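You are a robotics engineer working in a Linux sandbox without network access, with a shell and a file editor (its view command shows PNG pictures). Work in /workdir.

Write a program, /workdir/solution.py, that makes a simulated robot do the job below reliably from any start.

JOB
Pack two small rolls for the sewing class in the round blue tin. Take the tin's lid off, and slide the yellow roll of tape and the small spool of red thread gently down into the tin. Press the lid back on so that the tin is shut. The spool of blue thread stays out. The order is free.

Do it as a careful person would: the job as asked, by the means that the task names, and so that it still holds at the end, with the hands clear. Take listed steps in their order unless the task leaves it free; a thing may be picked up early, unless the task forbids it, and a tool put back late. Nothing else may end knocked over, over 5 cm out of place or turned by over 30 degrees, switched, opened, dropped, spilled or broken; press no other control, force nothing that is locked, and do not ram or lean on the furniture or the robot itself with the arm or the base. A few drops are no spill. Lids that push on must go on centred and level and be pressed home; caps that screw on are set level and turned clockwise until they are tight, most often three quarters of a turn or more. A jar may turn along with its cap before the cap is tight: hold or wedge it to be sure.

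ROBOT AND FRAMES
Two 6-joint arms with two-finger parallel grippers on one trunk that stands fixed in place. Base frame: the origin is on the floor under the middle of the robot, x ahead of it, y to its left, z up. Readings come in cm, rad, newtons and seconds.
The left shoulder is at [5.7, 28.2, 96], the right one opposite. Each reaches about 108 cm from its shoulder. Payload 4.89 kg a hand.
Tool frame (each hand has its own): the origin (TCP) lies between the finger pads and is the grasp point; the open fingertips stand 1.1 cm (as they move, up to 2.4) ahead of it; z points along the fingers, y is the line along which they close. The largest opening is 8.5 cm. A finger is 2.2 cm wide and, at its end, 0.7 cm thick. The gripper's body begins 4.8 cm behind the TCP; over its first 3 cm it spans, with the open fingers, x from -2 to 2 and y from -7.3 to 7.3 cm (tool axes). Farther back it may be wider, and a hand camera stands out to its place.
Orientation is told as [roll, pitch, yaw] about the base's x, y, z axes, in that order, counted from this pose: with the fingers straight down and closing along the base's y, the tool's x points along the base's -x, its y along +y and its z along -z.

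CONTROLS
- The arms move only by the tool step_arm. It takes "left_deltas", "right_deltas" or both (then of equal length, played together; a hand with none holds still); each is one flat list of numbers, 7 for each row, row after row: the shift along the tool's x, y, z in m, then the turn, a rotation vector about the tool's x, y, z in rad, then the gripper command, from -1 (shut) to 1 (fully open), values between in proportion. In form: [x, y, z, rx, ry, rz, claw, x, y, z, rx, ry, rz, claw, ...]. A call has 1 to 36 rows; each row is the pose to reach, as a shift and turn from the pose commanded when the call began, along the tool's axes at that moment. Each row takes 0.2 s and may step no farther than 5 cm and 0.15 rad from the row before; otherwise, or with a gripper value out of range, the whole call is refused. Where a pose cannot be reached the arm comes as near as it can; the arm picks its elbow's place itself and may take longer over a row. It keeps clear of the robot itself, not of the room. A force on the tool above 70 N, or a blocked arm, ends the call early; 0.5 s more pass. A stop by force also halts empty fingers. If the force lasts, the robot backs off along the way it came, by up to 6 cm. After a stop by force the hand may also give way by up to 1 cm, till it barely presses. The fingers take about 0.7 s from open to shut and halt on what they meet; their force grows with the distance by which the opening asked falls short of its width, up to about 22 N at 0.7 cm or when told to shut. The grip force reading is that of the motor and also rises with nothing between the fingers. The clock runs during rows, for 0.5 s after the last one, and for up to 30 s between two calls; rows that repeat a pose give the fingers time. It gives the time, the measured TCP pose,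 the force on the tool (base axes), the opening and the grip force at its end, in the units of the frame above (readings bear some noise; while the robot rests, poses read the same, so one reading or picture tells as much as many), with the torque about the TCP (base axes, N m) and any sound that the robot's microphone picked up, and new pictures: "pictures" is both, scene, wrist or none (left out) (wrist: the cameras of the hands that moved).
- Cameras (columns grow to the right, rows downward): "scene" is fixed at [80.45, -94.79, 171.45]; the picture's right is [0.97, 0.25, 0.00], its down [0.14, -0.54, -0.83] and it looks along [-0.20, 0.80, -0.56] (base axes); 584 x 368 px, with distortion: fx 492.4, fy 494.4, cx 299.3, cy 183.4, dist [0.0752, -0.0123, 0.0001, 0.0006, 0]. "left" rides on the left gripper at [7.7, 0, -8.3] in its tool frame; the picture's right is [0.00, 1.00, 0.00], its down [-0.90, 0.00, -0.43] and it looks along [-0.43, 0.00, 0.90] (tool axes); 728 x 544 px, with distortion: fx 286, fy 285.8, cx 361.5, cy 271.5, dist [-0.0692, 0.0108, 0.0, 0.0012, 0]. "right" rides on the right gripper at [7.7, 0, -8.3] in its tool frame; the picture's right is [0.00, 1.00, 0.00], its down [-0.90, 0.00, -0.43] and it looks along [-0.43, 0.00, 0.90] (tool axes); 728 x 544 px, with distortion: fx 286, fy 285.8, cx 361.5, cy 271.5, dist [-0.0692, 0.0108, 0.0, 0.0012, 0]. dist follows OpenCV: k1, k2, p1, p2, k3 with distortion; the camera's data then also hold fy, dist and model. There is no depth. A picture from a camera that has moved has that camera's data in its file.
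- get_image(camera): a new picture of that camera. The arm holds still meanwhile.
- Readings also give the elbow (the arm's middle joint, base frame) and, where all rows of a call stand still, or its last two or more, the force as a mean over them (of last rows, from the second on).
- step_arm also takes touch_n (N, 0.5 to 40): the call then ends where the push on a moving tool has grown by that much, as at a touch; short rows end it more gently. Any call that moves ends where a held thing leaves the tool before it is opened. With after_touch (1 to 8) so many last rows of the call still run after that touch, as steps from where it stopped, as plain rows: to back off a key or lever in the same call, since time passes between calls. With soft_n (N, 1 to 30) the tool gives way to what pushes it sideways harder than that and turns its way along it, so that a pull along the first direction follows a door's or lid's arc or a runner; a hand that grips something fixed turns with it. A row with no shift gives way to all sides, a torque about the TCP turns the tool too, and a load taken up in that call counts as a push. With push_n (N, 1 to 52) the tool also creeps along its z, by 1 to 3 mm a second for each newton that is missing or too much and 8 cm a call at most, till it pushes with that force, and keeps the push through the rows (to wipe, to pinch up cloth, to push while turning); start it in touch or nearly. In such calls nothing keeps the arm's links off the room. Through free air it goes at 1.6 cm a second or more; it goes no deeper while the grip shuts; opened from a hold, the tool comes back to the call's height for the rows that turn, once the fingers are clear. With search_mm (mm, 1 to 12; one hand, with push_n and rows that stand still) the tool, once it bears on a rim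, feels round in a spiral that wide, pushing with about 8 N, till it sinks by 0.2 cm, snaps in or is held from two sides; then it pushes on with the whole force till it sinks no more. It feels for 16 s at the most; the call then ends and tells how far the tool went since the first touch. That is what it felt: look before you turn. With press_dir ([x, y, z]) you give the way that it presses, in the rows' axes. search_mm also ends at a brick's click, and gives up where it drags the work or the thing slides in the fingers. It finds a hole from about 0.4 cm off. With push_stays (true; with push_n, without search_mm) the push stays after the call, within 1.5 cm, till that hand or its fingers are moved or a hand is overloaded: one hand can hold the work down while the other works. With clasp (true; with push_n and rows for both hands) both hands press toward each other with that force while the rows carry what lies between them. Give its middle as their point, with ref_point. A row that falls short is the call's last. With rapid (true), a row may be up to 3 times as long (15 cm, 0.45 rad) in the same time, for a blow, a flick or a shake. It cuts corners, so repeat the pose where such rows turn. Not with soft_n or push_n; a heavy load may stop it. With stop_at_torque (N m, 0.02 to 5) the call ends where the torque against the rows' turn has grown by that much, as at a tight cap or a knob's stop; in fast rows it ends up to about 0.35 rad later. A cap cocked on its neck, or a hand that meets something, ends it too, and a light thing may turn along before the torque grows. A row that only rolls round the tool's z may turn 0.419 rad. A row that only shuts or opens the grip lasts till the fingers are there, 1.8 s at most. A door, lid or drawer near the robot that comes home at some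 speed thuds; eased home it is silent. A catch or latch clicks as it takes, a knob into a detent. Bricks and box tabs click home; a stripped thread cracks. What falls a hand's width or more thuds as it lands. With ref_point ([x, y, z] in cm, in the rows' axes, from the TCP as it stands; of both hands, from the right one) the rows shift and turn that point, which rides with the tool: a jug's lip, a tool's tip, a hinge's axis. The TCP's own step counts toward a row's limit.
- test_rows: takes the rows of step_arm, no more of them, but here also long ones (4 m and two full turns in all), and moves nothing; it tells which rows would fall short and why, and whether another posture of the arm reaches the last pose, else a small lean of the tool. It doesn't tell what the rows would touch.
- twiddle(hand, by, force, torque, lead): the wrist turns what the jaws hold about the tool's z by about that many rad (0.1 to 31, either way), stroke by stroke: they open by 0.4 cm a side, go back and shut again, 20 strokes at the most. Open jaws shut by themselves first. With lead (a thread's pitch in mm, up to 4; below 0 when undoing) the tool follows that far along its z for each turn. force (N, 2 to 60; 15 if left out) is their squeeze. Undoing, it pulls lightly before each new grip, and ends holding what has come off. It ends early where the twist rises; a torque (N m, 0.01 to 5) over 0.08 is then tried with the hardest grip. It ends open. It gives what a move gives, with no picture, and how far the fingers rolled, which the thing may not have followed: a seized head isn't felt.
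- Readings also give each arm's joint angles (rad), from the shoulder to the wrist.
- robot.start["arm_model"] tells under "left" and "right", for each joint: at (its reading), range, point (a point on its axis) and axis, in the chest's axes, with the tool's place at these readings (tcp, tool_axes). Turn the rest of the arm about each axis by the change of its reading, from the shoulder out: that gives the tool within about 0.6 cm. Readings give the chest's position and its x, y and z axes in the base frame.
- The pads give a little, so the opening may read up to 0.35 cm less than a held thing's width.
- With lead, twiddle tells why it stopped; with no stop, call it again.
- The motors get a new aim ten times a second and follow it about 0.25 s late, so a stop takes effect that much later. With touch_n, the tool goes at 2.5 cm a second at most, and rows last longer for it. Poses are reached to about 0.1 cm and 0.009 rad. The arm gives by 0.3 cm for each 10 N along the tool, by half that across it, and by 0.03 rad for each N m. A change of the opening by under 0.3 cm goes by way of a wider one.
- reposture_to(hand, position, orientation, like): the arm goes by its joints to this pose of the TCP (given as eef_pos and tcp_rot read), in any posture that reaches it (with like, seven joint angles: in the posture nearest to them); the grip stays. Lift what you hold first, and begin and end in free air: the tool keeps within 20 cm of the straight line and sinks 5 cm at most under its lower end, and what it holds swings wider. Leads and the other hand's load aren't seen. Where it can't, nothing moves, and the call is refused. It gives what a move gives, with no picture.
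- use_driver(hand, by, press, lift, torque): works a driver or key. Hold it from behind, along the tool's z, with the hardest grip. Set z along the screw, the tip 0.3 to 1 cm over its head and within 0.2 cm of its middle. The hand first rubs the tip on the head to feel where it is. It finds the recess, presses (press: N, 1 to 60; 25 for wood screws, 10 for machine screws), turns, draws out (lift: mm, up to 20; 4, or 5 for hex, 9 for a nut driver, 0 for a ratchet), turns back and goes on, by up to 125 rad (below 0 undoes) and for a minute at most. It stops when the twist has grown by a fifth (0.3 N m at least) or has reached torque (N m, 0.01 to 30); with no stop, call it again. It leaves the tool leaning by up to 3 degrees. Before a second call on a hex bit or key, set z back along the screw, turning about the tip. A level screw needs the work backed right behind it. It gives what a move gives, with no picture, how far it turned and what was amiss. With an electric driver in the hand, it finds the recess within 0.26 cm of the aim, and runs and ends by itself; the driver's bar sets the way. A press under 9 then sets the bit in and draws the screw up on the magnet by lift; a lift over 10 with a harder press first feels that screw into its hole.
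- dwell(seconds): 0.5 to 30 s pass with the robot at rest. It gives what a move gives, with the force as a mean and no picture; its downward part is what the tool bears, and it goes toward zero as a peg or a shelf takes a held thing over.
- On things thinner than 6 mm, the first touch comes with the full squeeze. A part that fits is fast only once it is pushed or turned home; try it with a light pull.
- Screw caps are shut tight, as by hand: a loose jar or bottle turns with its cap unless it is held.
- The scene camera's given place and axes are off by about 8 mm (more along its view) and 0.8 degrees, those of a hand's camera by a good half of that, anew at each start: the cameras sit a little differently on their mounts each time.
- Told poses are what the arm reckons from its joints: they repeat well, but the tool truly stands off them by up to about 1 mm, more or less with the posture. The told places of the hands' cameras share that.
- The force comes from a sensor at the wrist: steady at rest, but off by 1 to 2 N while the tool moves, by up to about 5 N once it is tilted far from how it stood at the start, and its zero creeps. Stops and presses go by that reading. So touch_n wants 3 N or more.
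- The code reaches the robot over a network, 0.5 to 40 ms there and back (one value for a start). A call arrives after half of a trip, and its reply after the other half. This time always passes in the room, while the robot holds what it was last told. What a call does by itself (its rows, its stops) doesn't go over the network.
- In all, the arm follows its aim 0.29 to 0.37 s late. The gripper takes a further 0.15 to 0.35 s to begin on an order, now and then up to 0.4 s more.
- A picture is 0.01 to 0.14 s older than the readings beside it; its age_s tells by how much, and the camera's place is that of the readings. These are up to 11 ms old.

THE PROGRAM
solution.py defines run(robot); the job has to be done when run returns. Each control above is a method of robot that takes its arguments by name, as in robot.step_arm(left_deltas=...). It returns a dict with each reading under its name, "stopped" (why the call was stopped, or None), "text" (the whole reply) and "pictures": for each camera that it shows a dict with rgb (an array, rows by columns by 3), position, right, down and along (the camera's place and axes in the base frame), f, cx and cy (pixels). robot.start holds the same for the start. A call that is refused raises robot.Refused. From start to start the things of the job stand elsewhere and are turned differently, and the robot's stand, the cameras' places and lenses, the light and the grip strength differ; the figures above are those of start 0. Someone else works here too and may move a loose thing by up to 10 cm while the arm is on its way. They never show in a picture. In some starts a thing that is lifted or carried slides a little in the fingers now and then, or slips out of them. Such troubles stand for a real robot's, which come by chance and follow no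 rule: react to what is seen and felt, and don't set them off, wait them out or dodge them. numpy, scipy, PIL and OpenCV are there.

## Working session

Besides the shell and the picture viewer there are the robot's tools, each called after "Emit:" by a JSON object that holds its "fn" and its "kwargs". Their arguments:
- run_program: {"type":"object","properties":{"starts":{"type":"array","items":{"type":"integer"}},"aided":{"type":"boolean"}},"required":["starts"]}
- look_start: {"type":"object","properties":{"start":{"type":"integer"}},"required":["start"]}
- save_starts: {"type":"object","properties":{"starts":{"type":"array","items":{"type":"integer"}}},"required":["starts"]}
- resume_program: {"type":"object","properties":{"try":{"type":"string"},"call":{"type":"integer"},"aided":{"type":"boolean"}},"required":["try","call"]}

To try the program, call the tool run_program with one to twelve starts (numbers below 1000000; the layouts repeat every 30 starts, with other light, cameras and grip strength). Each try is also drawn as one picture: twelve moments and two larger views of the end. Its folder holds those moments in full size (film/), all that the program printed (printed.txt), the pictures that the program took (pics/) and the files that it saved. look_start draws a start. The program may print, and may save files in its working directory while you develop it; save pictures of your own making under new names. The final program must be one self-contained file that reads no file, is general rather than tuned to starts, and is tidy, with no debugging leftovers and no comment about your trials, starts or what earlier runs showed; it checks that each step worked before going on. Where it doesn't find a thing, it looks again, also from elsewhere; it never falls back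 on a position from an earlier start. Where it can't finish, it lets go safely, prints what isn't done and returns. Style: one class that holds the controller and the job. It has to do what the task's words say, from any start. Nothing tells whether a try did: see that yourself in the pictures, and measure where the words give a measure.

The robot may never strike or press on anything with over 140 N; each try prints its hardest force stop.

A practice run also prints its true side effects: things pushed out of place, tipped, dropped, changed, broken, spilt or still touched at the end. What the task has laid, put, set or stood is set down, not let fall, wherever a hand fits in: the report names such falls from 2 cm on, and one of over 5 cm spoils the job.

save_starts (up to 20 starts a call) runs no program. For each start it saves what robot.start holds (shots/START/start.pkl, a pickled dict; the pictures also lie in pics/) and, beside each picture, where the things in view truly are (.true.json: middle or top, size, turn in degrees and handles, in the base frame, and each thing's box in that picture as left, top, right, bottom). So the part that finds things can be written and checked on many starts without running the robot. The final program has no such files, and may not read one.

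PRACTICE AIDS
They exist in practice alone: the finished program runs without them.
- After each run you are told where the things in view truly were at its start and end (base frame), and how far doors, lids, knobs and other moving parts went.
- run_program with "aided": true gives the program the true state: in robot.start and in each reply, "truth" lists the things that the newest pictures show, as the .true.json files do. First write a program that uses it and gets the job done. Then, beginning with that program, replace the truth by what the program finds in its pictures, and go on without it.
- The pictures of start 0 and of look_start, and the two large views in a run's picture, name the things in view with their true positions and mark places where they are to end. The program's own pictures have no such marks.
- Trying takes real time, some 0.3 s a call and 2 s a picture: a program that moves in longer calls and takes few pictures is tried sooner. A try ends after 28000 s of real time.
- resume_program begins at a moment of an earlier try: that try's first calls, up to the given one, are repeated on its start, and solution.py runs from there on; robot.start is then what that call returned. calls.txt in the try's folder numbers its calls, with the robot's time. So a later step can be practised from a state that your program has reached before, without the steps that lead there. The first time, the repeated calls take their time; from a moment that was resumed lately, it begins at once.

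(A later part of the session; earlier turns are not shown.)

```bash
            path += [(start + (position - start) * k / count, frame @ self.turn(swing * k / count))
                     for k in range(1, count + 1)]
        path = path[1:] + path[-1:]
        claw = np.clip(2 * self.opening[hand] / FULL_OPENING - 1, -1, 1)
        for first in range(0, len(path), MAX_ROWS):
            part = path[first:first + MAX_ROWS]
            start, frame = self.tool(hand)
            rows = [[*(position - start) @ frame / 100, *Rotation.from_matrix(frame.T @ rotation).as_rotvec(), claw]
                    for position, rotation in part]
            self.note(self.robot.step_arm(**{f"{hand}_deltas": np.ravel(rows).tolist()}, **options))
            position, rotation = self.tool(hand)
            if self.state["stopped"] or norm(position - part[-1][0]) > 0.8 or norm(rotation - part[-1][1]) > 0.04:
                return False
        return True

    def shift(self, hand, by, step=2.0, **options):
        position, rotation = self.tool(hand)
        return self.follow(hand, [(position + by, rotation)], step, **options)

    def grip(self, hand, opening):
        self.opening[hand] = opening
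        row = [0.0] * 6 + [float(np.clip(2 * opening / FULL_OPENING - 1, -1, 1))]
        self.note(self.robot.step_arm(**{f"{hand}_deltas": row * 2}))

    def travel(self, hand, position, rotation):
        """Go to a pose, no higher than it takes to pass over the things on the way."""
        start, frame = self.tool(hand)
        frames = [frame, rotation]
        if abs(self.posture(hand, start, frame)[1] - self.posture(hand, position, rotation)[1]) > 2.2:
            outward = (start + position) / 2 - self.arms[hand].base
            frames.insert(1, self.attitude(np.arctan2(outward[1], outward[0]), 0.2))
        frames = Rotation.from_matrix(frames)
        swing = (frames[:-1].inv() * frames[1:]).magnitude().sum()
        shares = np.linspace(0, 1, int(max(norm((position - start) * FLAT) / 2.9, swing / 0.115)) + 2)
        rotations = Slerp(np.linspace(0, 1, len(frames)), frames)(shares).as_matrix()
        positions = start + shares[:, None] * (position - start)
        loaded = self.load and self.load.hand == hand
        points = self.hand_points(self.load.width if loaded else FULL_OPENING)
        if loaded:
            points = np.vstack([points, self.surface(self.load.name, self.load)])
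        else:
            points = np.vstack([points, self.hand_points(3.0)])
        heights = np.array([self.safe_height(points, *pose, 2.7) for pose in zip(positions, rotations)])
        heights = maximum_filter1d(heights, 3)
        if not loaded:
            heights = np.maximum(heights, positions[:, 2])
        heights = np.r_[start[2], heights, position[2]]
        arch = np.minimum(np.maximum.accumulate(heights), np.maximum.accumulate(heights[::-1])[::-1])
        positions[:, 2] = arch[1:-1]
        return self.follow(hand, [*zip(positions, rotations), (position, rotation)], step=3.0 if loaded else 4.0)

    def safe_height(self, points, position, rotation, margin):
        """The least height of the tool at which these points of it stay over the table and the things."""
        points = points @ rotation.T + position * FLAT
        height = self.table - points[:, 2].min()
        for name, pose in self.poses.items():
            shape = SHAPES[name]
            spread = shape.radius + shape.height / 2 * norm(pose.axis * FLAT)
            parts = [(pose.centre, spread, self.top(name, pose))]
            if name == LID:
                knob = pose.centre + pose.axis * (shape.height / 2 + KNOB.top)
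                parts.append((knob, KNOB.width / 2, knob[2]))
            for middle, radius, top in parts:
                over = norm((points - middle) * FLAT, axis=1) < radius + 1.5
                if over.any():
                    height = max(height, top - points[over, 2].min())
        return height + margin

    def rest(self, hand):
        """Take an empty hand out of the other's way, to where its camera sees the tin from the side."""
        if hand not in self.resting_hands:
            self.opening[hand] = FULL_OPENING
            position = self.poses[TIN].centre + [-14, SIDE[hand] * 34, 22]
            self.travel(hand, position, self.attitude(-SIDE[hand] * 0.7, 0.4))
            self.resting_hands.add(hand)

    # ------------------------------------------------------------------ geometry

    def arm_geometry(self, hand):
        model = self.robot.start["arm_model"][hand]
        points, axes = np.array(model["point"]), np.array(model["axis"])
        wrist = points[5] + axes[5] * ((points[6] - points[5]) @ axes[5])
        length = sum(norm(np.cross(points[b] - points[a], axes[1])) for a, b in ((1, 3), (3, 4)))
        return Record(base=points[0] + self.robot.start["chest position"], length=length,
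                      offset=(wrist - points[0]) @ axes[1], link=norm(wrist - points[5]),
                      tool=norm(model["tcp"] - wrist))

    def posture(self, hand, position, rotation):
        """The share of its length that the arm needs for a pose, and the roll of its last joint."""
        arm = self.arms[hand]
        wrist = position - arm.tool * rotation[:, 2] - arm.base
        heading = np.arctan2(wrist[1], wrist[0]) - np.arcsin(np.clip(arm.offset / norm(wrist[:2]), -1, 1))
        sideways = np.array([-np.sin(heading), np.cos(heading), 0])
        link = self.unit(np.cross(rotation[:, 2], sideways))
        stretch = norm(wrist - arm.link * link - arm.offset * sideways) / arm.length
        return stretch, np.arctan2(link @ rotation[:, 1], -link @ rotation[:, 0])

    def strain(self, hand, position, rotation):
        stretch, roll = self.posture(hand, position, rotation)
        if stretch > MAX_STRETCH or abs(roll) > MAX_ROLL:
            return np.inf
        return 40 * max(stretch - 0.965, 0) + 0.25 * roll ** 2

    @staticmethod
    def fingertip(opening):
        """How far the fingertips stand ahead of the TCP; they swing on links."""
        return np.sqrt(5.715 ** 2 - (opening / 2 - 0.55) ** 2) - 3.26

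    def hand_points(self, opening):
        """Points over the fingers, their links, the gripper's body and its camera, in the tool's frame."""
        tip, half = self.fingertip(opening), opening / 2
        knuckle = 6.3 + opening / FULL_OPENING
        slices = [(tip, 1.1, half, half + 0.7), (tip - 1.2, 1.1, half, half + 0.8), (tip - 2.4, 1.1, half, half + 1.2),
                  (tip - 3.6, 1.4, half, half + 1.8), (tip - 4.8, 1.9, half, half + 3.0),
                  (-4.8, 2.0, 0, knuckle), (-6.3, 2.0, 0, knuckle), (-7.8, 3.8, 0, knuckle), (-10, 3.8, 0, 4.5)]
        points = [[x, side * y, z] for z, depth, inner, outer in slices for side in (-1, 1)
                  for x in np.linspace(-depth, depth, 2 * int(depth + 0.5) + 1)
                  for y in np.linspace(inner, outer, int(outer - inner) + 2)]
        camera = [[x, y, z] for x in (4.5, 5.5, 6.5, 7.5, 8.5, 9.7) for y in (-2.3, -1, 0, 1, 2.3) for z in (-7.2, -10)]
        return np.array(points + camera)

    @staticmethod
    def as_load(name, hand, pose, tool, width):
        position, rotation = tool
        return Record(name=name, hand=hand, width=width,
                      centre=(pose.centre - position) @ rotation, axis=pose.axis @ rotation)

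    def load_pose(self):
        position, rotation = self.tool(self.load.hand)
        axis = rotation @ self.load.axis
        return Record(centre=position + rotation @ self.load.centre, axis=axis * np.copysign(1, axis[2]))

    def surface(self, name, pose):
        shape = SHAPES[name]
        return np.vstack([pose.centre + end * shape.height * pose.axis + share * shape.radius * self.ring(pose.axis, 24)
                          for end in (-0.5, 0.5) for share in (0.3, 0.65, 1)])

    @staticmethod
    def distances(name, pose, points):
        """The distances of points from a thing, below zero inside it."""
        shape = SHAPES[name]
        along = (points - pose.centre) @ pose.axis
        radial = norm(points - pose.centre - along[:, None] * pose.axis, axis=1)
        side = np.maximum(radial - shape.radius, shape.bore - radial if shape.bore else -np.inf)
        end = np.abs(along) - shape.height / 2
        return np.hypot(np.maximum(side, 0), np.maximum(end, 0)) + np.minimum(np.maximum(side, end), 0)

    def gap(self, one, other):
        apart = norm((self.poses[one].centre - self.poses[other].centre) * FLAT)
        return apart - SHAPES[one].radius - SHAPES[other].radius

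    @staticmethod
    def top(name, pose):
        shape = SHAPES[name]
        return pose.centre[2] + shape.height / 2 * abs(pose.axis[2]) + shape.radius * norm(pose.axis * FLAT)

    def bottom(self, name, pose):
        return 2 * pose.centre[2] - self.top(name, pose)

    def ring(self, axis, count):
        """Unit vectors evenly round an axis, the first of them level."""
        first = self.unit(np.cross(UP, axis)) if norm(axis * FLAT) > 0.05 else self.unit(np.cross([0, 1, 0], axis))
        angles = np.arange(count)[:, None] * 2 * np.pi / count
        return np.cos(angles) * first + np.sin(angles) * np.cross(axis, first)

    @staticmethod
    def attitude(yaw, pitch):
        """The tool's rotation with its fingers swung forward from straight down, then turned about the vertical."""
        return Rotation.from_euler("yz", [-pitch, yaw]).as_matrix() @ FINGERS_DOWN

    @staticmethod
    def turn(vector):
        return Rotation.from_rotvec(vector).as_matrix()

    @staticmethod
    def unit(vectors):
        return vectors / np.maximum(norm(vectors, axis=-1, keepdims=True), 1e-12)


def run(robot):
    TinPacker(robot).run()
E
cat > dev/t4.py <<'E'
import pickle,glob,json,time,numpy as np,cv2
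from main import *
import main
np.set_printoptions(precision=2,suppress=True,linewidth=170)
mounts=pickle.load(open('dev/mounts.pkl','rb'))
def mk(i): return TinPacker(Record(start=pickle.load(open(f'shots/{i}/start.pkl','rb'))))
def load(P,f):
    d=pickle.load(open(f,'rb')); return P.as_view(d['cam'],d['pic']),d['truth']
def setup(run):
    P=mk(int(run.split('start')[1])); P.mounts.update({h:mounts[run,h] for h in SIDE})
    v,T=load(P,run+'/survey_left.pkl'); P.set_shut_tin(np.array(T['clip tin']['centre']),90.); return P
if __name__=='__main__':
  for i in range(20):
    P=mk(i); t=time.time(); P.find_shut_tin()
    T={t['name']:np.array(t['centre']) for t in json.load(open(f'shots/{i}/pics/000_scene.true.json'))['things']}
    print(i,P.poses[TIN].centre-T['clip tin'],round(time.time()-t,1),end='; ')
  D=[]
  for run in sorted(glob.glob('runs/005*')):
    P=setup(run)
    for f in ['spool0','spool1','survey_left','spoolin','spoolheld0','cal_left1']:
        v,T=load(P,f'{run}/{f}.pkl'); c=np.array(T['red thread spool']['centre']); cam=P.camera(v)
        B=P.blobs(v,SPOOL)
        if B: D.append((P,min(B,key=lambda b:np.abs(P.gaps(SPOOL,b,c,UP,cam)).mean()),c,cam,f))
  def res(x):
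    THREAD.radius,THREAD.height,THREAD.overhang=x
    return np.concatenate([P.gaps(SPOOL,b,c,UP,cam) for P,b,c,cam,f in D])
  s=least_squares(res,[1.25,4,.3],loss='soft_l1',f_scale=.1); print('\nthread',s.x); S={}
  for P,b,c,cam,f in D:
    p=P.fit(SPOOL,[b],c,UP); S.setdefault(f,[]).append([norm(p.centre-c),p.support])
  for f,v in S.items(): print(f,*np.array(v).T)
E
python3 dev/t4.py
```

```text
0 [-0.53  0.03  1.78] 0.1; 1 [-0.28  0.05  1.03] 0.1; 2 [ 0.49  0.31 -0.31] 0.1; 3 [-0.34  1.5  -1.42] 0.1; 4 [ 0.49  0.33 -0.26] 0.1; 5 [-0.25  0.23 -1.07] 0.1; 6 [ 0.16 -0.21 -0.14] 0.1; 7 [-1.1  -1.91 -0.05] 0.1; 8 [ 0.77 -0.05 -0.62] 0.1; 9 [-0.14  0.41 -0.42] 0.1; 10 [-0.42 -0.4  -0.36] 0.1; 11 [0.05 0.56 0.06] 0.1; 12 [-0.71 -0.62  0.11] 0.1; 13 [ 0.1  -0.22 -1.34] 0.1; 14 [-0.02 -1.02 -0.29] 0.1; 15 [-0.89 -0.72  0.6 ] 0.1; 16 [ 0.44 -0.47 -0.75] 0.1; 17 [-0.12 -0.8  -0.31] 0.1; 18 [2.1  0.1  0.81] 0.1; 19 [ 0.21 -0.28  0.44] 0.1; 
thread [1.24 3.91 0.87]
spool0 [0.13 0.03 0.06 0.02 0.1  0.13 0.05 0.05 0.08 0.07] [0.87 0.95 0.85 0.91 0.98 0.96 0.95 0.91 0.95 0.93]
spool1 [0.05 0.09 0.09 0.15 0.05 0.08 0.08 0.11 0.06 0.1 ] [0.84 0.87 0.89 0.82 0.9  0.91 0.84 0.97 0.88 0.78]
survey_left [0.19 0.08 0.15 0.04 0.14 0.06 0.27 0.16 0.16 0.09] [0.94 0.95 0.95 0.96 0.93 0.97 0.96 0.93 0.98 0.98]
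spoolin [0.07 0.03 0.05 0.13 0.07 0.07 0.14 0.1  0.06 0.08] [0.95 0.83 0.78 0.87 0.76 0.87 0.78 0.83 0.86 0.94]
spoolheld0 [0.18 0.04 0.15 0.05 0.06 0.16 0.03 0.08 0.15 0.18] [0.64 0.38 0.73 0.69 0.38 0.79 0.69 0.71 0.74 0.43]
cal_left1 [0.29 0.04 0.1  0.09 0.18 0.16 0.26 0.11 0.06 0.22] [0.99 0.98 0.98 0.98 0.49 0.61 0.97 0.97 0.97 0.5 ]
```

```bash
cd /workdir && ls dev runs shots | head -80 && wc -l dev/*.py && cat dev/main.py | head -520
```

```text
dev:
base.py
col.py
e1.py
e2.py
e3.py
ev.py
main.py
mont.py
mounts.pkl
t1.py
t2.py
t3.py
t4.py
vis.py

runs:
002_start0
003_start0
004_start10
004_start11
004_start12
004_start3
004_start4
004_start5
004_start6
004_start7
005_start1
005_start10
005_start13
005_start14
005_start15
005_start2
005_start4
005_start7
005_start8
005_start9

shots:
0
1
10
11
12
13
14
15
16
17
18
19
2
3
4
5
6
7
8
9
   39 dev/base.py
   22 dev/col.py
   16 dev/e1.py
   26 dev/e2.py
   78 dev/e3.py
   14 dev/ev.py
 1101 dev/main.py
   13 dev/mont.py
   16 dev/t1.py
   14 dev/t2.py
   26 dev/t3.py
   30 dev/t4.py
   49 dev/vis.py
 1444 total
"""Pack the yellow tape and the red spool into the round blue tin and press its lid back on.

Lengths are in cm, in the base frame. Every thing is modelled as a cylinder with a centre and an
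axis, and is found by fitting that cylinder to the outline of its colour in the pictures.
A tool pose is a pair of a position and a rotation matrix whose columns are the tool's axes.
"""
from types import SimpleNamespace as Record

import cv2
import numpy as np
from numpy.linalg import norm
from scipy.ndimage import distance_transform_edt, gaussian_filter1d, map_coordinates, maximum_filter1d
from scipy.optimize import least_squares
from scipy.spatial.transform import Rotation, Slerp

UP = np.array([0.0, 0.0, 1.0])
FLAT = np.array([1.0, 1.0, 0.0])
FINGERS_DOWN = np.diag([-1.0, 1.0, -1.0])
SIDE = {"left": 1, "right": -1}
OTHER = {"left": "right", "right": "left"}

TIN, SHUT_TIN, RIM, LID = "tin", "shut tin", "rim", "lid"
TAPE, SPOOL, BLUE_SPOOL = "yellow tape", "red spool", "blue spool"
SHAPES = {
    TIN: Record(radius=9.73, height=8.5, bore=9.45, colour="blue"),
    SHUT_TIN: Record(radius=9.93, height=8.7, bore=0.0, colour="blue"),
    RIM: Record(radius=9.73, height=0.0, bore=0.0, colour=None),
    LID: Record(radius=9.93, height=1.6, bore=0.0, colour="blue"),
    TAPE: Record(radius=5.62, height=2.5, bore=3.85, colour="yellow"),
    SPOOL: Record(radius=1.4, height=4.6, bore=0.0, colour="red"),
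    BLUE_SPOOL: Record(radius=1.4, height=4.6, bore=0.0, colour="blue"),
}
THREAD = Record(radius=1.25, height=4.0, overhang=0.3)
KNOB = Record(width=2.1, head=1.3, top=1.8)  # heights over the lid's top face
TIN_FLOOR = 0.4
COLOURS = {  # hue and its spread in degrees, least saturation, levels of chroma to cut at
    "blue": (224, 18, 0.2, (0.1,)),
    "yellow": (48, 11, 0.45, (0.15, 0.5)),
    "red": (2, 12, 0.35, (0.1,)),
}
TANGENTS = 72

FULL_OPENING = 8.5
MAX_ROWS = 36
MAX_STRETCH = 0.99  # share of the arm's length
MAX_ROLL = 2.8
MAX_TILT = 0.85
HOVER = {LID: 4.2, TAPE: 11.8, SPOOL: 11.0}  # height over its place at which a thing crosses the rim
ATTEMPTS = 10


class TinPacker:
    """The controller and the job."""

    def __init__(self, robot):
        self.robot = robot
        self.state = robot.start
        self.arms = {hand: self.arm_geometry(hand) for hand in SIDE}
        self.opening = dict.fromkeys(SIDE, FULL_OPENING)
        self.mounts = {camera: np.zeros(6) for camera in ("scene", *SIDE)}
        self.resting_hands = set()
        self.table = None  # height of the table top
        self.bare = None  # map of the bare table
        self.poses = {}
        self.hands = {}  # which hand deals with which thing
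        self.load = None  # what is held, with its pose in the tool's frame
        self.wall_bias = np.zeros(3)
        self.snapped = False
        self.packed = set()
        self.shut = False

    # ------------------------------------------------------------------ the job

    def run(self):
        try:
            self.prepare()
            self.open_tin()
            self.fill_tin()
            self.shut_tin()
        except (RuntimeError, self.robot.Refused) as trouble:
            print(f"Stopping: {trouble}.")
        try:
            self.let_go_safely()
        except (RuntimeError, self.robot.Refused) as trouble:
            print(f"The hands may not be clear: {trouble}.")
        undone = [f"the {name} is not in the tin" for name in (TAPE, SPOOL) if name not in self.packed]
        if not self.shut:
            undone.append("the lid has not been pressed back on")
        print(f"Not done: {'; '.join(undone)}." if undone else "Done: both rolls are in the tin and it is shut.")

    def prepare(self):
        """Find the tin, calibrate both hand cameras on it and survey the table."""
        self.find_shut_tin()
        heights, views = [], []
        for hand in SIDE:
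            heights.append(self.calibrate(hand))
            views.append(self.survey(hand))
        self.set_shut_tin(self.poses[TIN].centre, np.mean(heights))
        self.map_table(views)
        views.append(self.picture("scene"))
        for name in (TAPE, SPOOL, BLUE_SPOOL):
            if not self.spot(name, views) and not self.search(name) and name != BLUE_SPOOL:
                raise RuntimeError(f"the {name} is nowhere to be seen")
        self.hands[LID] = self.nearer_hand(self.free_place(LID))

    def open_tin(self):
        """Take the lid off and lay it flat on a free part of the table."""
        for _ in range(ATTEMPTS):
            lid = self.locate(LID)
            if lid.resting and lid.centre[2] < self.table + 2 and self.gap(LID, TIN) > 0.5:
                self.find_open_tin(self.hands[LID])
                return
            if self.pick(LID, self.free_place(LID)):
                self.lay_on_table()
        raise RuntimeError("the lid could not be laid aside")

    def fill_tin(self):
        """Pack both rolls and look that they lie below the rim."""
        for _ in range(3):
            for name in (TAPE, SPOOL):
                if name not in self.packed:
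                    self.pack(name)
            view = self.find_open_tin(self.hands[LID])
            for name in (TAPE, SPOOL):
                if not (self.spot(name, [view], self.poses[name].centre, 2) and self.is_inside(name)):
                    self.locate(name)
            self.packed = {name for name in self.packed if self.is_inside(name)}
            if len(self.packed) == 2:
                return
        raise RuntimeError("the rolls do not stay in the tin")

    def pack(self, name):
        for _ in range(ATTEMPTS):
            pose = self.locate(name)
            if self.is_inside(name) and (pose.resting or name == SPOOL or not self.plan_grasp(name)):
                self.packed.add(name)
                return
            if self.pick(name):
                if not self.lower_into_tin() and self.load:
                    self.lay_on_table()
        raise RuntimeError(f"the {name} could not be put into the tin")

    def shut_tin(self):
        """Put the lid on until it is both heard to snap and seen to sit home."""
        for _ in range(ATTEMPTS):
            lid = self.locate(LID)
            if self.snapped and self.is_seated(lid):
                self.shut = True
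                return
            if self.pick(LID):
                if not self.press_lid_on() and self.load:
                    self.lay_on_table()
                    self.open_tin()
        raise RuntimeError("the lid does not snap on")

    def let_go_safely(self):
        if self.load:
            hand = self.load.hand
            position, rotation = self.tool(hand)
            lowest = (self.hand_points(0) @ rotation.T + position)[:, 2].min()
            self.shift(hand, -UP * (lowest - self.table - 0.3), step=0.3, touch_n=4)
            self.release()
        if TIN in self.poses:
            for hand in SIDE:
                self.rest(hand)

    def is_inside(self, name):
        pose, tin = self.poses[name], self.poses[TIN]
        within = norm((pose.centre - tin.centre) * FLAT) < SHAPES[TIN].radius - 0.5
        return within and self.top(name, pose) < self.top(TIN, tin) - 0.3

    def is_seated(self, lid):
        off = lid.centre - self.place_in_tin(LID) - UP * SHAPES[LID].height / 2
        return norm(off * FLAT) < 0.8 and abs(off[2]) < 0.45 and norm(lid.axis * FLAT) < 0.04

    # ------------------------------------------------------------------ picking and placing

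    def pick(self, name, place=None):
        """Grasp a thing that has just been located and lift it a little. Tells whether it is held."""
        hand = self.hand_for(name)
        grasp = self.plan_grasp(name, place)
        if not grasp:
            raise RuntimeError(f"the fingers cannot get at the {name}")
        position, rotation = grasp.position, grasp.rotation
        back = -5.5 * rotation[:, 2]
        self.opening[hand] = grasp.opening
        if not self.travel(hand, position + back, rotation):
            return False
        moved = self.displacement(name, hand)
        if norm(moved) > 0.8:
            return False
        position = position + moved
        self.follow(hand, [(position + 0.8 * back, rotation), (position, rotation)], step=0.5, touch_n=5)
        if norm(self.tool(hand)[0] - position) > 0.7 or norm(self.displacement(name, hand)) > 0.8:
            self.shift(hand, back)
            return False
        self.grip(hand, 0)
        self.load = self.as_load(name, hand, self.poses[name], self.tool(hand), grasp.width)
        if not self.is_gripping():
            self.load = None
            self.grip(hand, grasp.opening)
            self.shift(hand, back)
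            return False
        del self.poses[name]
        self.shift(hand, UP * 2.4, step=0.6)
        return self.check_load(self.picture(hand))

    def displacement(self, name, hand):
        """Look once more at a thing near the fingers and tell how far it is from where it was."""
        before, view = self.poses[name], self.picture(hand)
        now = self.refit(name, view, before, loose=not before.resting)
        if not now:
            self.spot(name, [view], before.centre, 15)
            return np.full(3, np.inf)
        now.resting = before.resting
        self.poses[name] = now
        return (now.centre - before.centre) * (FLAT if before.resting else 1)

    def is_gripping(self):
        return -0.9 < self.state[f"{self.load.hand}_width"] - self.load.width < 1.3

    def check_load(self, view=None):
        """Tell whether the load is still held; with a view, measure anew how it sits in the fingers."""
        load = self.load
        if not self.is_gripping():
            print(f"The {load.name} slipped out of the fingers.")
            self.release()
            self.poses[load.name].centre[2] = self.table + 3
            self.note(self.robot.dwell(seconds=1.0))
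            views = [self.picture(camera) for camera in (load.hand, "scene")]
            self.spot(load.name, views, self.poses[load.name].centre, 30)
            return False
        pose = view and self.refit(load.name, view, self.load_pose(), loose=True)
        if pose:
            self.load = self.as_load(load.name, load.hand, pose, self.tool(load.hand), load.width)
        return True

    def release(self):
        """Open the fingers a little and draw them straight out."""
        load, hand = self.load, self.load.hand
        self.poses[load.name] = self.load_pose()
        self.load = None
        self.grip(hand, load.width + 1.4)
        position, rotation = self.tool(hand)
        clear = position - 3.5 * rotation[:, 2]
        above = clear + UP * max(self.table + 13 - clear[2], 0)
        self.follow(hand, [(clear, rotation), (above, rotation)], step=1.5)

    def carry(self, place, height):
        """Bring the load to a height over a place (None: its place in the tin)."""
        goal = self.plan_put(self.load, self.tool(self.load.hand)[1], place)
        if not goal:
            return False
        arrived = self.travel(self.load.hand, goal.position + UP * height, goal.rotation)
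        return self.check_load() and arrived

    def set_down(self, level):
        """Lower the load until it is felt and seen to rest on that level, and let go."""
        hand = self.load.hand
        for _ in range(4):
            height = self.bottom(self.load.name, self.load_pose()) - level
            touched = height > 1.5 and not self.shift(hand, -UP * (height - 0.8), step=0.5, touch_n=4)
            if not touched:
                touched = not self.shift(hand, -UP * (min(height, 1.5) + 0.4), step=0.15, touch_n=3.5)
            if not self.check_load(self.picture(hand)):
                return False
            height = self.bottom(self.load.name, self.load_pose()) - level
            if touched and abs(height) < 0.6:
                self.release()
                return True
            if height < -0.6:
                break
        self.shift(hand, UP * 3)
        self.check_load()
        return False

    def lay_on_table(self):
        """Set the load down on a free part of the table, unless it slips out on the way."""
        name = self.load.name
        for _ in range(4):
            if self.carry(self.free_place(name), 3) and self.check_load(self.picture(self.load.hand)):
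                self.set_down(self.table)
            if not self.load:
                return
            views = [self.picture(camera) for camera in self.mounts]
            for other in {TAPE, SPOOL, BLUE_SPOOL} - {name} - self.packed:
                self.spot(other, views)
        raise RuntimeError(f"there is no place to lay the {name}")

    def lower_into_tin(self):
        name, hand = self.load.name, self.load.hand
        self.track_tin(OTHER[hand], least=1.0)
        for _ in range(4):
            if not self.carry(None, HOVER[name]):
                return False
            view = self.picture(hand)
            if not self.check_load(view):
                return False
            if not self.find_rim(view):
                self.track_tin(OTHER[hand])
            if TAPE in self.packed:
                self.spot(TAPE, [view], self.poses[TIN].centre, 6)
            position, rotation = self.tool(hand)
            goal = self.plan_put(self.load, rotation)
            if not goal:
                return False
            if norm((goal.position - position) * FLAT) < 2.5:
                self.follow(hand, [(goal.position + UP * (HOVER[name] - 1), goal.rotation)], step=1.5)
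                return self.check_load() and self.set_down(self.table + TIN_FLOOR)
        return False

    def press_lid_on(self):
        """Centre and level the held lid over the tin and press it down until it snaps."""
        hand = self.load.hand
        correction = np.zeros(3)
        self.track_tin(OTHER[hand])
        for _ in range(5):
            if not self.carry(None, HOVER[LID]):
                return False
            if self.track_tin(OTHER[hand]) > 1:
                continue
            for height in (2.6, 1.9):
                if not self.check_load(self.picture(hand)):
                    return False
                rotation = self.levelled(self.load, self.tool(hand)[1])
                home = self.put_position(self.load, rotation, self.place_in_tin(LID) + correction)
                self.follow(hand, [(home + UP * height, rotation)], step=0.5)
            for force in (12, 25):
                self.shift(hand, UP * (home[2] - 1.5 - self.tool(hand)[0][2]), step=0.15, touch_n=force)
                if not self.check_load(self.picture(hand)):
                    return False
                if not self.snapped and not self.is_seated(self.load_pose()):
                    break
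            if self.snapped:
                self.release()
                return True
            # A lid that has caught on the rim is high on the side to which it has to go.
            correction -= 0.15 * self.unit(self.load_pose().axis * FLAT)
            self.shift(hand, UP * 2.5, step=0.6)
            if not self.check_load(self.picture(hand)):
                return False
        return False

    # ------------------------------------------------------------------ planning

    def holds(self, name):
        """Ways to take a thing, as (point, closing axis, way of approach, width, cost)."""
        shape, pose = SHAPES[name], self.poses[name]
        centre, axis = pose.centre, pose.axis
        wall = (shape.radius + shape.bore) / 2
        for across in self.ring(axis, 24):
            if name == LID:
                yield centre + axis * (shape.height / 2 + KNOB.head), across, -axis, KNOB.width, 0
            elif name == TAPE:
                for side in (-1, 1):
                    yield centre + side * wall * across, across, -axis, shape.radius - shape.bore, 0
            elif abs(across[2]) < 0.3:
                yield centre, across, self.unit(across * across[2] - UP), 2 * shape.radius, 0
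        if name != LID and axis[2] < 0.65:
            down = self.unit(axis * axis[2] - UP)
            for side in (-1, 1):
                yield centre - down * wall * (name == TAPE), side * axis, down, shape.height, 2

    def plan_grasp(self, name, place=None):
        """Choose the grasp that is most upright, well in reach, clear of all else and fit to put the thing."""
        hand, pose = self.hand_for(name), self.poses[name]
        in_tin = norm((pose.centre - self.poses[TIN].centre) * FLAT) < SHAPES[TIN].radius
        floor = self.table + TIN_FLOOR * in_tin + 0.3
        options = []
        for point, across, approach, width, extra in self.holds(name):
            for lean in (0, 0.15, -0.15, 0.3, -0.3, 0.55, -0.55):
                along = self.turn(across * lean) @ approach
                tilt = np.arccos(np.clip(-along[2], -1, 1))
                depth = (KNOB.head - 0.25 - 1.1 * abs(np.sin(lean))) / np.cos(lean) if name == LID else 1.0
                rotation = np.column_stack([np.cross(across, along), across, along])
                dip = 1.1 * abs(rotation[2, 0]) + (width / 2 + 1.5) * abs(across[2])
                depth = min(depth, (point[2] - dip - floor) / max(-along[2], 0.1))
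                if tilt > MAX_TILT or depth < 0.25:
                    continue
                position = point + along * (depth - self.fingertip(width))
                strain = max(self.strain(hand, position + UP * lift, rotation) for lift in (0, 5))
                for spare in (2.6, 1.4):
                    cost = extra + 3 * abs(lean) + 1.5 * tilt + strain + 0.5 * (2.6 - spare)
                    options.append(Record(position=position, rotation=rotation, width=width,
                                          opening=width + spare, cost=cost))
        best, put_costs = Record(cost=np.inf), {}
        for grasp in sorted(options, key=lambda option: option.cost):
            if grasp.cost >= best.cost:
                break
            points = self.hand_points(grasp.opening) @ grasp.rotation.T + grasp.position
            points = np.vstack([points - back * grasp.rotation[:, 2] for back in (0, 2, 4)])
            if points[:, 2].min() < floor - 0.2 or self.distances(name, pose, points).min() < 0.05:
                continue
            grasp.cost += self.crowding(points, name)
            if grasp.cost < best.cost:
                load = self.as_load(name, hand, pose, (grasp.position, grasp.rotation), grasp.width)
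                key = tuple(np.round([*load.centre, *load.axis], 1))
                if key not in put_costs:
                    goal = self.plan_put(load, grasp.rotation, place, turn_cost=0)
                    put_costs[key] = min(goal.cost, 5) if goal else 6
                grasp.cost += put_costs[key]
                best = min(best, grasp, key=lambda option: option.cost)
        return best if best.cost < np.inf else None

    def plan_put(self, load, rotation, place=None, turn_cost=0.8):
        """Choose the tool pose that sets a load on a place (None: its place in the tin)."""
        level = self.levelled(load, rotation)
        points = self.hand_points(load.width + 1.4)
        if place is None and load.name != SPOOL and abs((level @ load.axis)[2]) < 0.99:
            return None
        best = Record(cost=np.inf)
        for angle in sorted(np.arange(-12, 12) * np.pi / 12, key=abs):
            turned = self.turn(UP * angle) @ level
            target = self.place_in_tin(load.name) if place is None else place
            if place is None and load.name == TAPE:
                # The tape and the hand beside it share the room in the tin.
                aside = turned @ (load.centre + [0, 0, 5]) * FLAT
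                target = target + self.unit(aside) * min(0.4 * norm(aside), 2.2)
            position = self.put_position(load, turned, target)
            hover = HOVER[load.name] if place is None else 5
            cost = turn_cost * abs(angle) + self.strain(load.hand, position + UP * hover, turned)
            if cost < best.cost and not (place is None and load.name == LID):
                cost += self.crowding(points @ turned.T + position, load.name)
            if cost < best.cost:
                best = Record(position=position, rotation=turned, cost=cost)
        return best if best.cost < np.inf else None

    def levelled(self, load, rotation):
        """The nearest turn of the tool in which the load is level, as far as the hand may tilt."""
        axis = rotation @ load.axis
        goal = self.unit(axis * FLAT) if load.name == SPOOL and abs(axis[2]) < 0.7 else UP * np.copysign(1, axis[2])
        swing = self.unit(np.cross(axis, goal)) * np.arccos(np.clip(axis @ goal, -1, 1))
        for share in np.linspace(1, 0, 21):
            turned = self.turn(swing * share) @ rotation
            if -turned[2, 2] > np.cos(MAX_TILT):
                break
        return turned

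    def put_position(self, load, rotation, place):
        pose = Record(centre=rotation @ load.centre, axis=rotation @ load.axis)
        return place - pose.centre * FLAT - UP * self.bottom(load.name, pose)

    def place_in_tin(self, name):
        """Where a thing's foot belongs: the lid on the rim, the tape on the floor, the spool in the tape's hole."""
        middle = self.poses[TAPE if name == SPOOL and TAPE in self.packed else TIN].centre
        height = SHAPES[SHUT_TIN].height - SHAPES[LID].height if name == LID else TIN_FLOOR
        return middle * FLAT + UP * (self.table + height)

    def free_place(self, name):
        """A place on the bare table, near the thing and in easy reach, with room all round."""
        cells, radius = self.bare.cells, SHAPES[name].radius
        start = (self.load_pose() if self.load else self.poses[name]).centre
        room = self.bare.room - radius
        cost = norm((cells - start) * FLAT, axis=2) + 8 * np.maximum(4 - room, 0)
        cost[room < 0] = np.inf
        for other, pose in self.poses.items():
            if other != name:
                gap = norm((cells - pose.centre) * FLAT, axis=2) - radius - SHAPES[other].radius
                cost += 8 * np.maximum((5 if name == LID else 9) - gap, 0)
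                cost[gap < 2] = np.inf
                if name == LID and other in (SPOOL, BLUE_SPOOL) and other not in self.packed:
                    cost += 40 * ((cells - start) @ ((pose.centre - start) * FLAT) > 0)
        hands = [self.hands[name]] if name in self.hands else SIDE
        reach = np.min([norm((cells - self.arms[hand].base) * FLAT, axis=2) / self.arms[hand].length
                        for hand in hands], axis=0)
        cost += 200 * np.maximum(reach - 0.97, 0)
        if cost.min() == np.inf:
            raise RuntimeError(f"there is no room on the table for the {name}")
        return cells.reshape(-1, 3)[cost.argmin()]

    def crowding(self, points, name):
        """The cost of these points' nearness to the things other than the named one."""
        room = min(self.distances(other, pose, points).min() for other, pose in self.poses.items() if other != name)
        return np.inf if room < 0.2 else 3 * max(0.8 - room, 0) + 0.3 * max(2.5 - room, 0)

    def nearer_hand(self, point):
        return min(SIDE, key=lambda hand: norm(point - self.arms[hand].base))

    def hand_for(self, name):
        """A thing keeps its hand unless it lies well on the other side of the tin."""
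        aside = self.poses[name].centre[1] - self.poses[TIN].centre[1]
        if name not in self.hands or aside * SIDE[self.hands[name]] < -10:
            self.hands[name] = "left" if aside > 0 else "right"
        return self.hands[name]

    # ------------------------------------------------------------------ finding things

    def find_shut_tin(self):
        """Find the tin roughly, and the table's height from the tin's known size."""
        views = [self.as_view(camera, picture) for camera, picture in self.robot.start["pictures"].items()]
        for yaw in (0.0, 0.6, -0.6, None):
            found = []
            for view in views:
                origin, axes = self.camera(view)
                for blob in self.blobs(view, SHUT_TIN)[:4]:
                    guess = origin + blob.ray @ axes * SHAPES[SHUT_TIN].radius / blob.size
                    pose = self.fit(SHUT_TIN, [blob], guess, UP, height_slack=50)
                    if pose.support > 0.4 and self.in_reach(pose.centre):
                        found.append(pose)
            if found:
                tin = self.most_agreed(found, 10)
                self.set_shut_tin(tin.centre, self.bottom(SHUT_TIN, tin))
                return
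            if yaw is not None:
                for hand, side in SIDE.items():
                    self.follow(hand, [(self.tool(hand)[0], self.attitude(-side * yaw, 0.5))])
                views = [self.picture(camera) for camera in self.mounts]
        raise RuntimeError("the tin is nowhere to be seen")

    def set_shut_tin(self, middle, table):
        self.table = table
        self.poses[TIN] = Record(centre=middle * FLAT + UP * (table + SHAPES[TIN].height / 2), axis=UP)
        self.poses[LID] = Record(centre=self.place_in_tin(LID) + UP * SHAPES[LID].height / 2, axis=UP)

    def calibrate(self, hand):
        """Learn how a hand's camera sits on its mount from several views of the tin. Gives the table's height."""
        self.rest(OTHER[hand])
        for _ in range(4):
            blobs = []
            for distance, turn, pitch in ((17, 0, 0.5), (12, -1.2, 0.25), (7, 0, 0), (12, 1.2, 0.25)):
```

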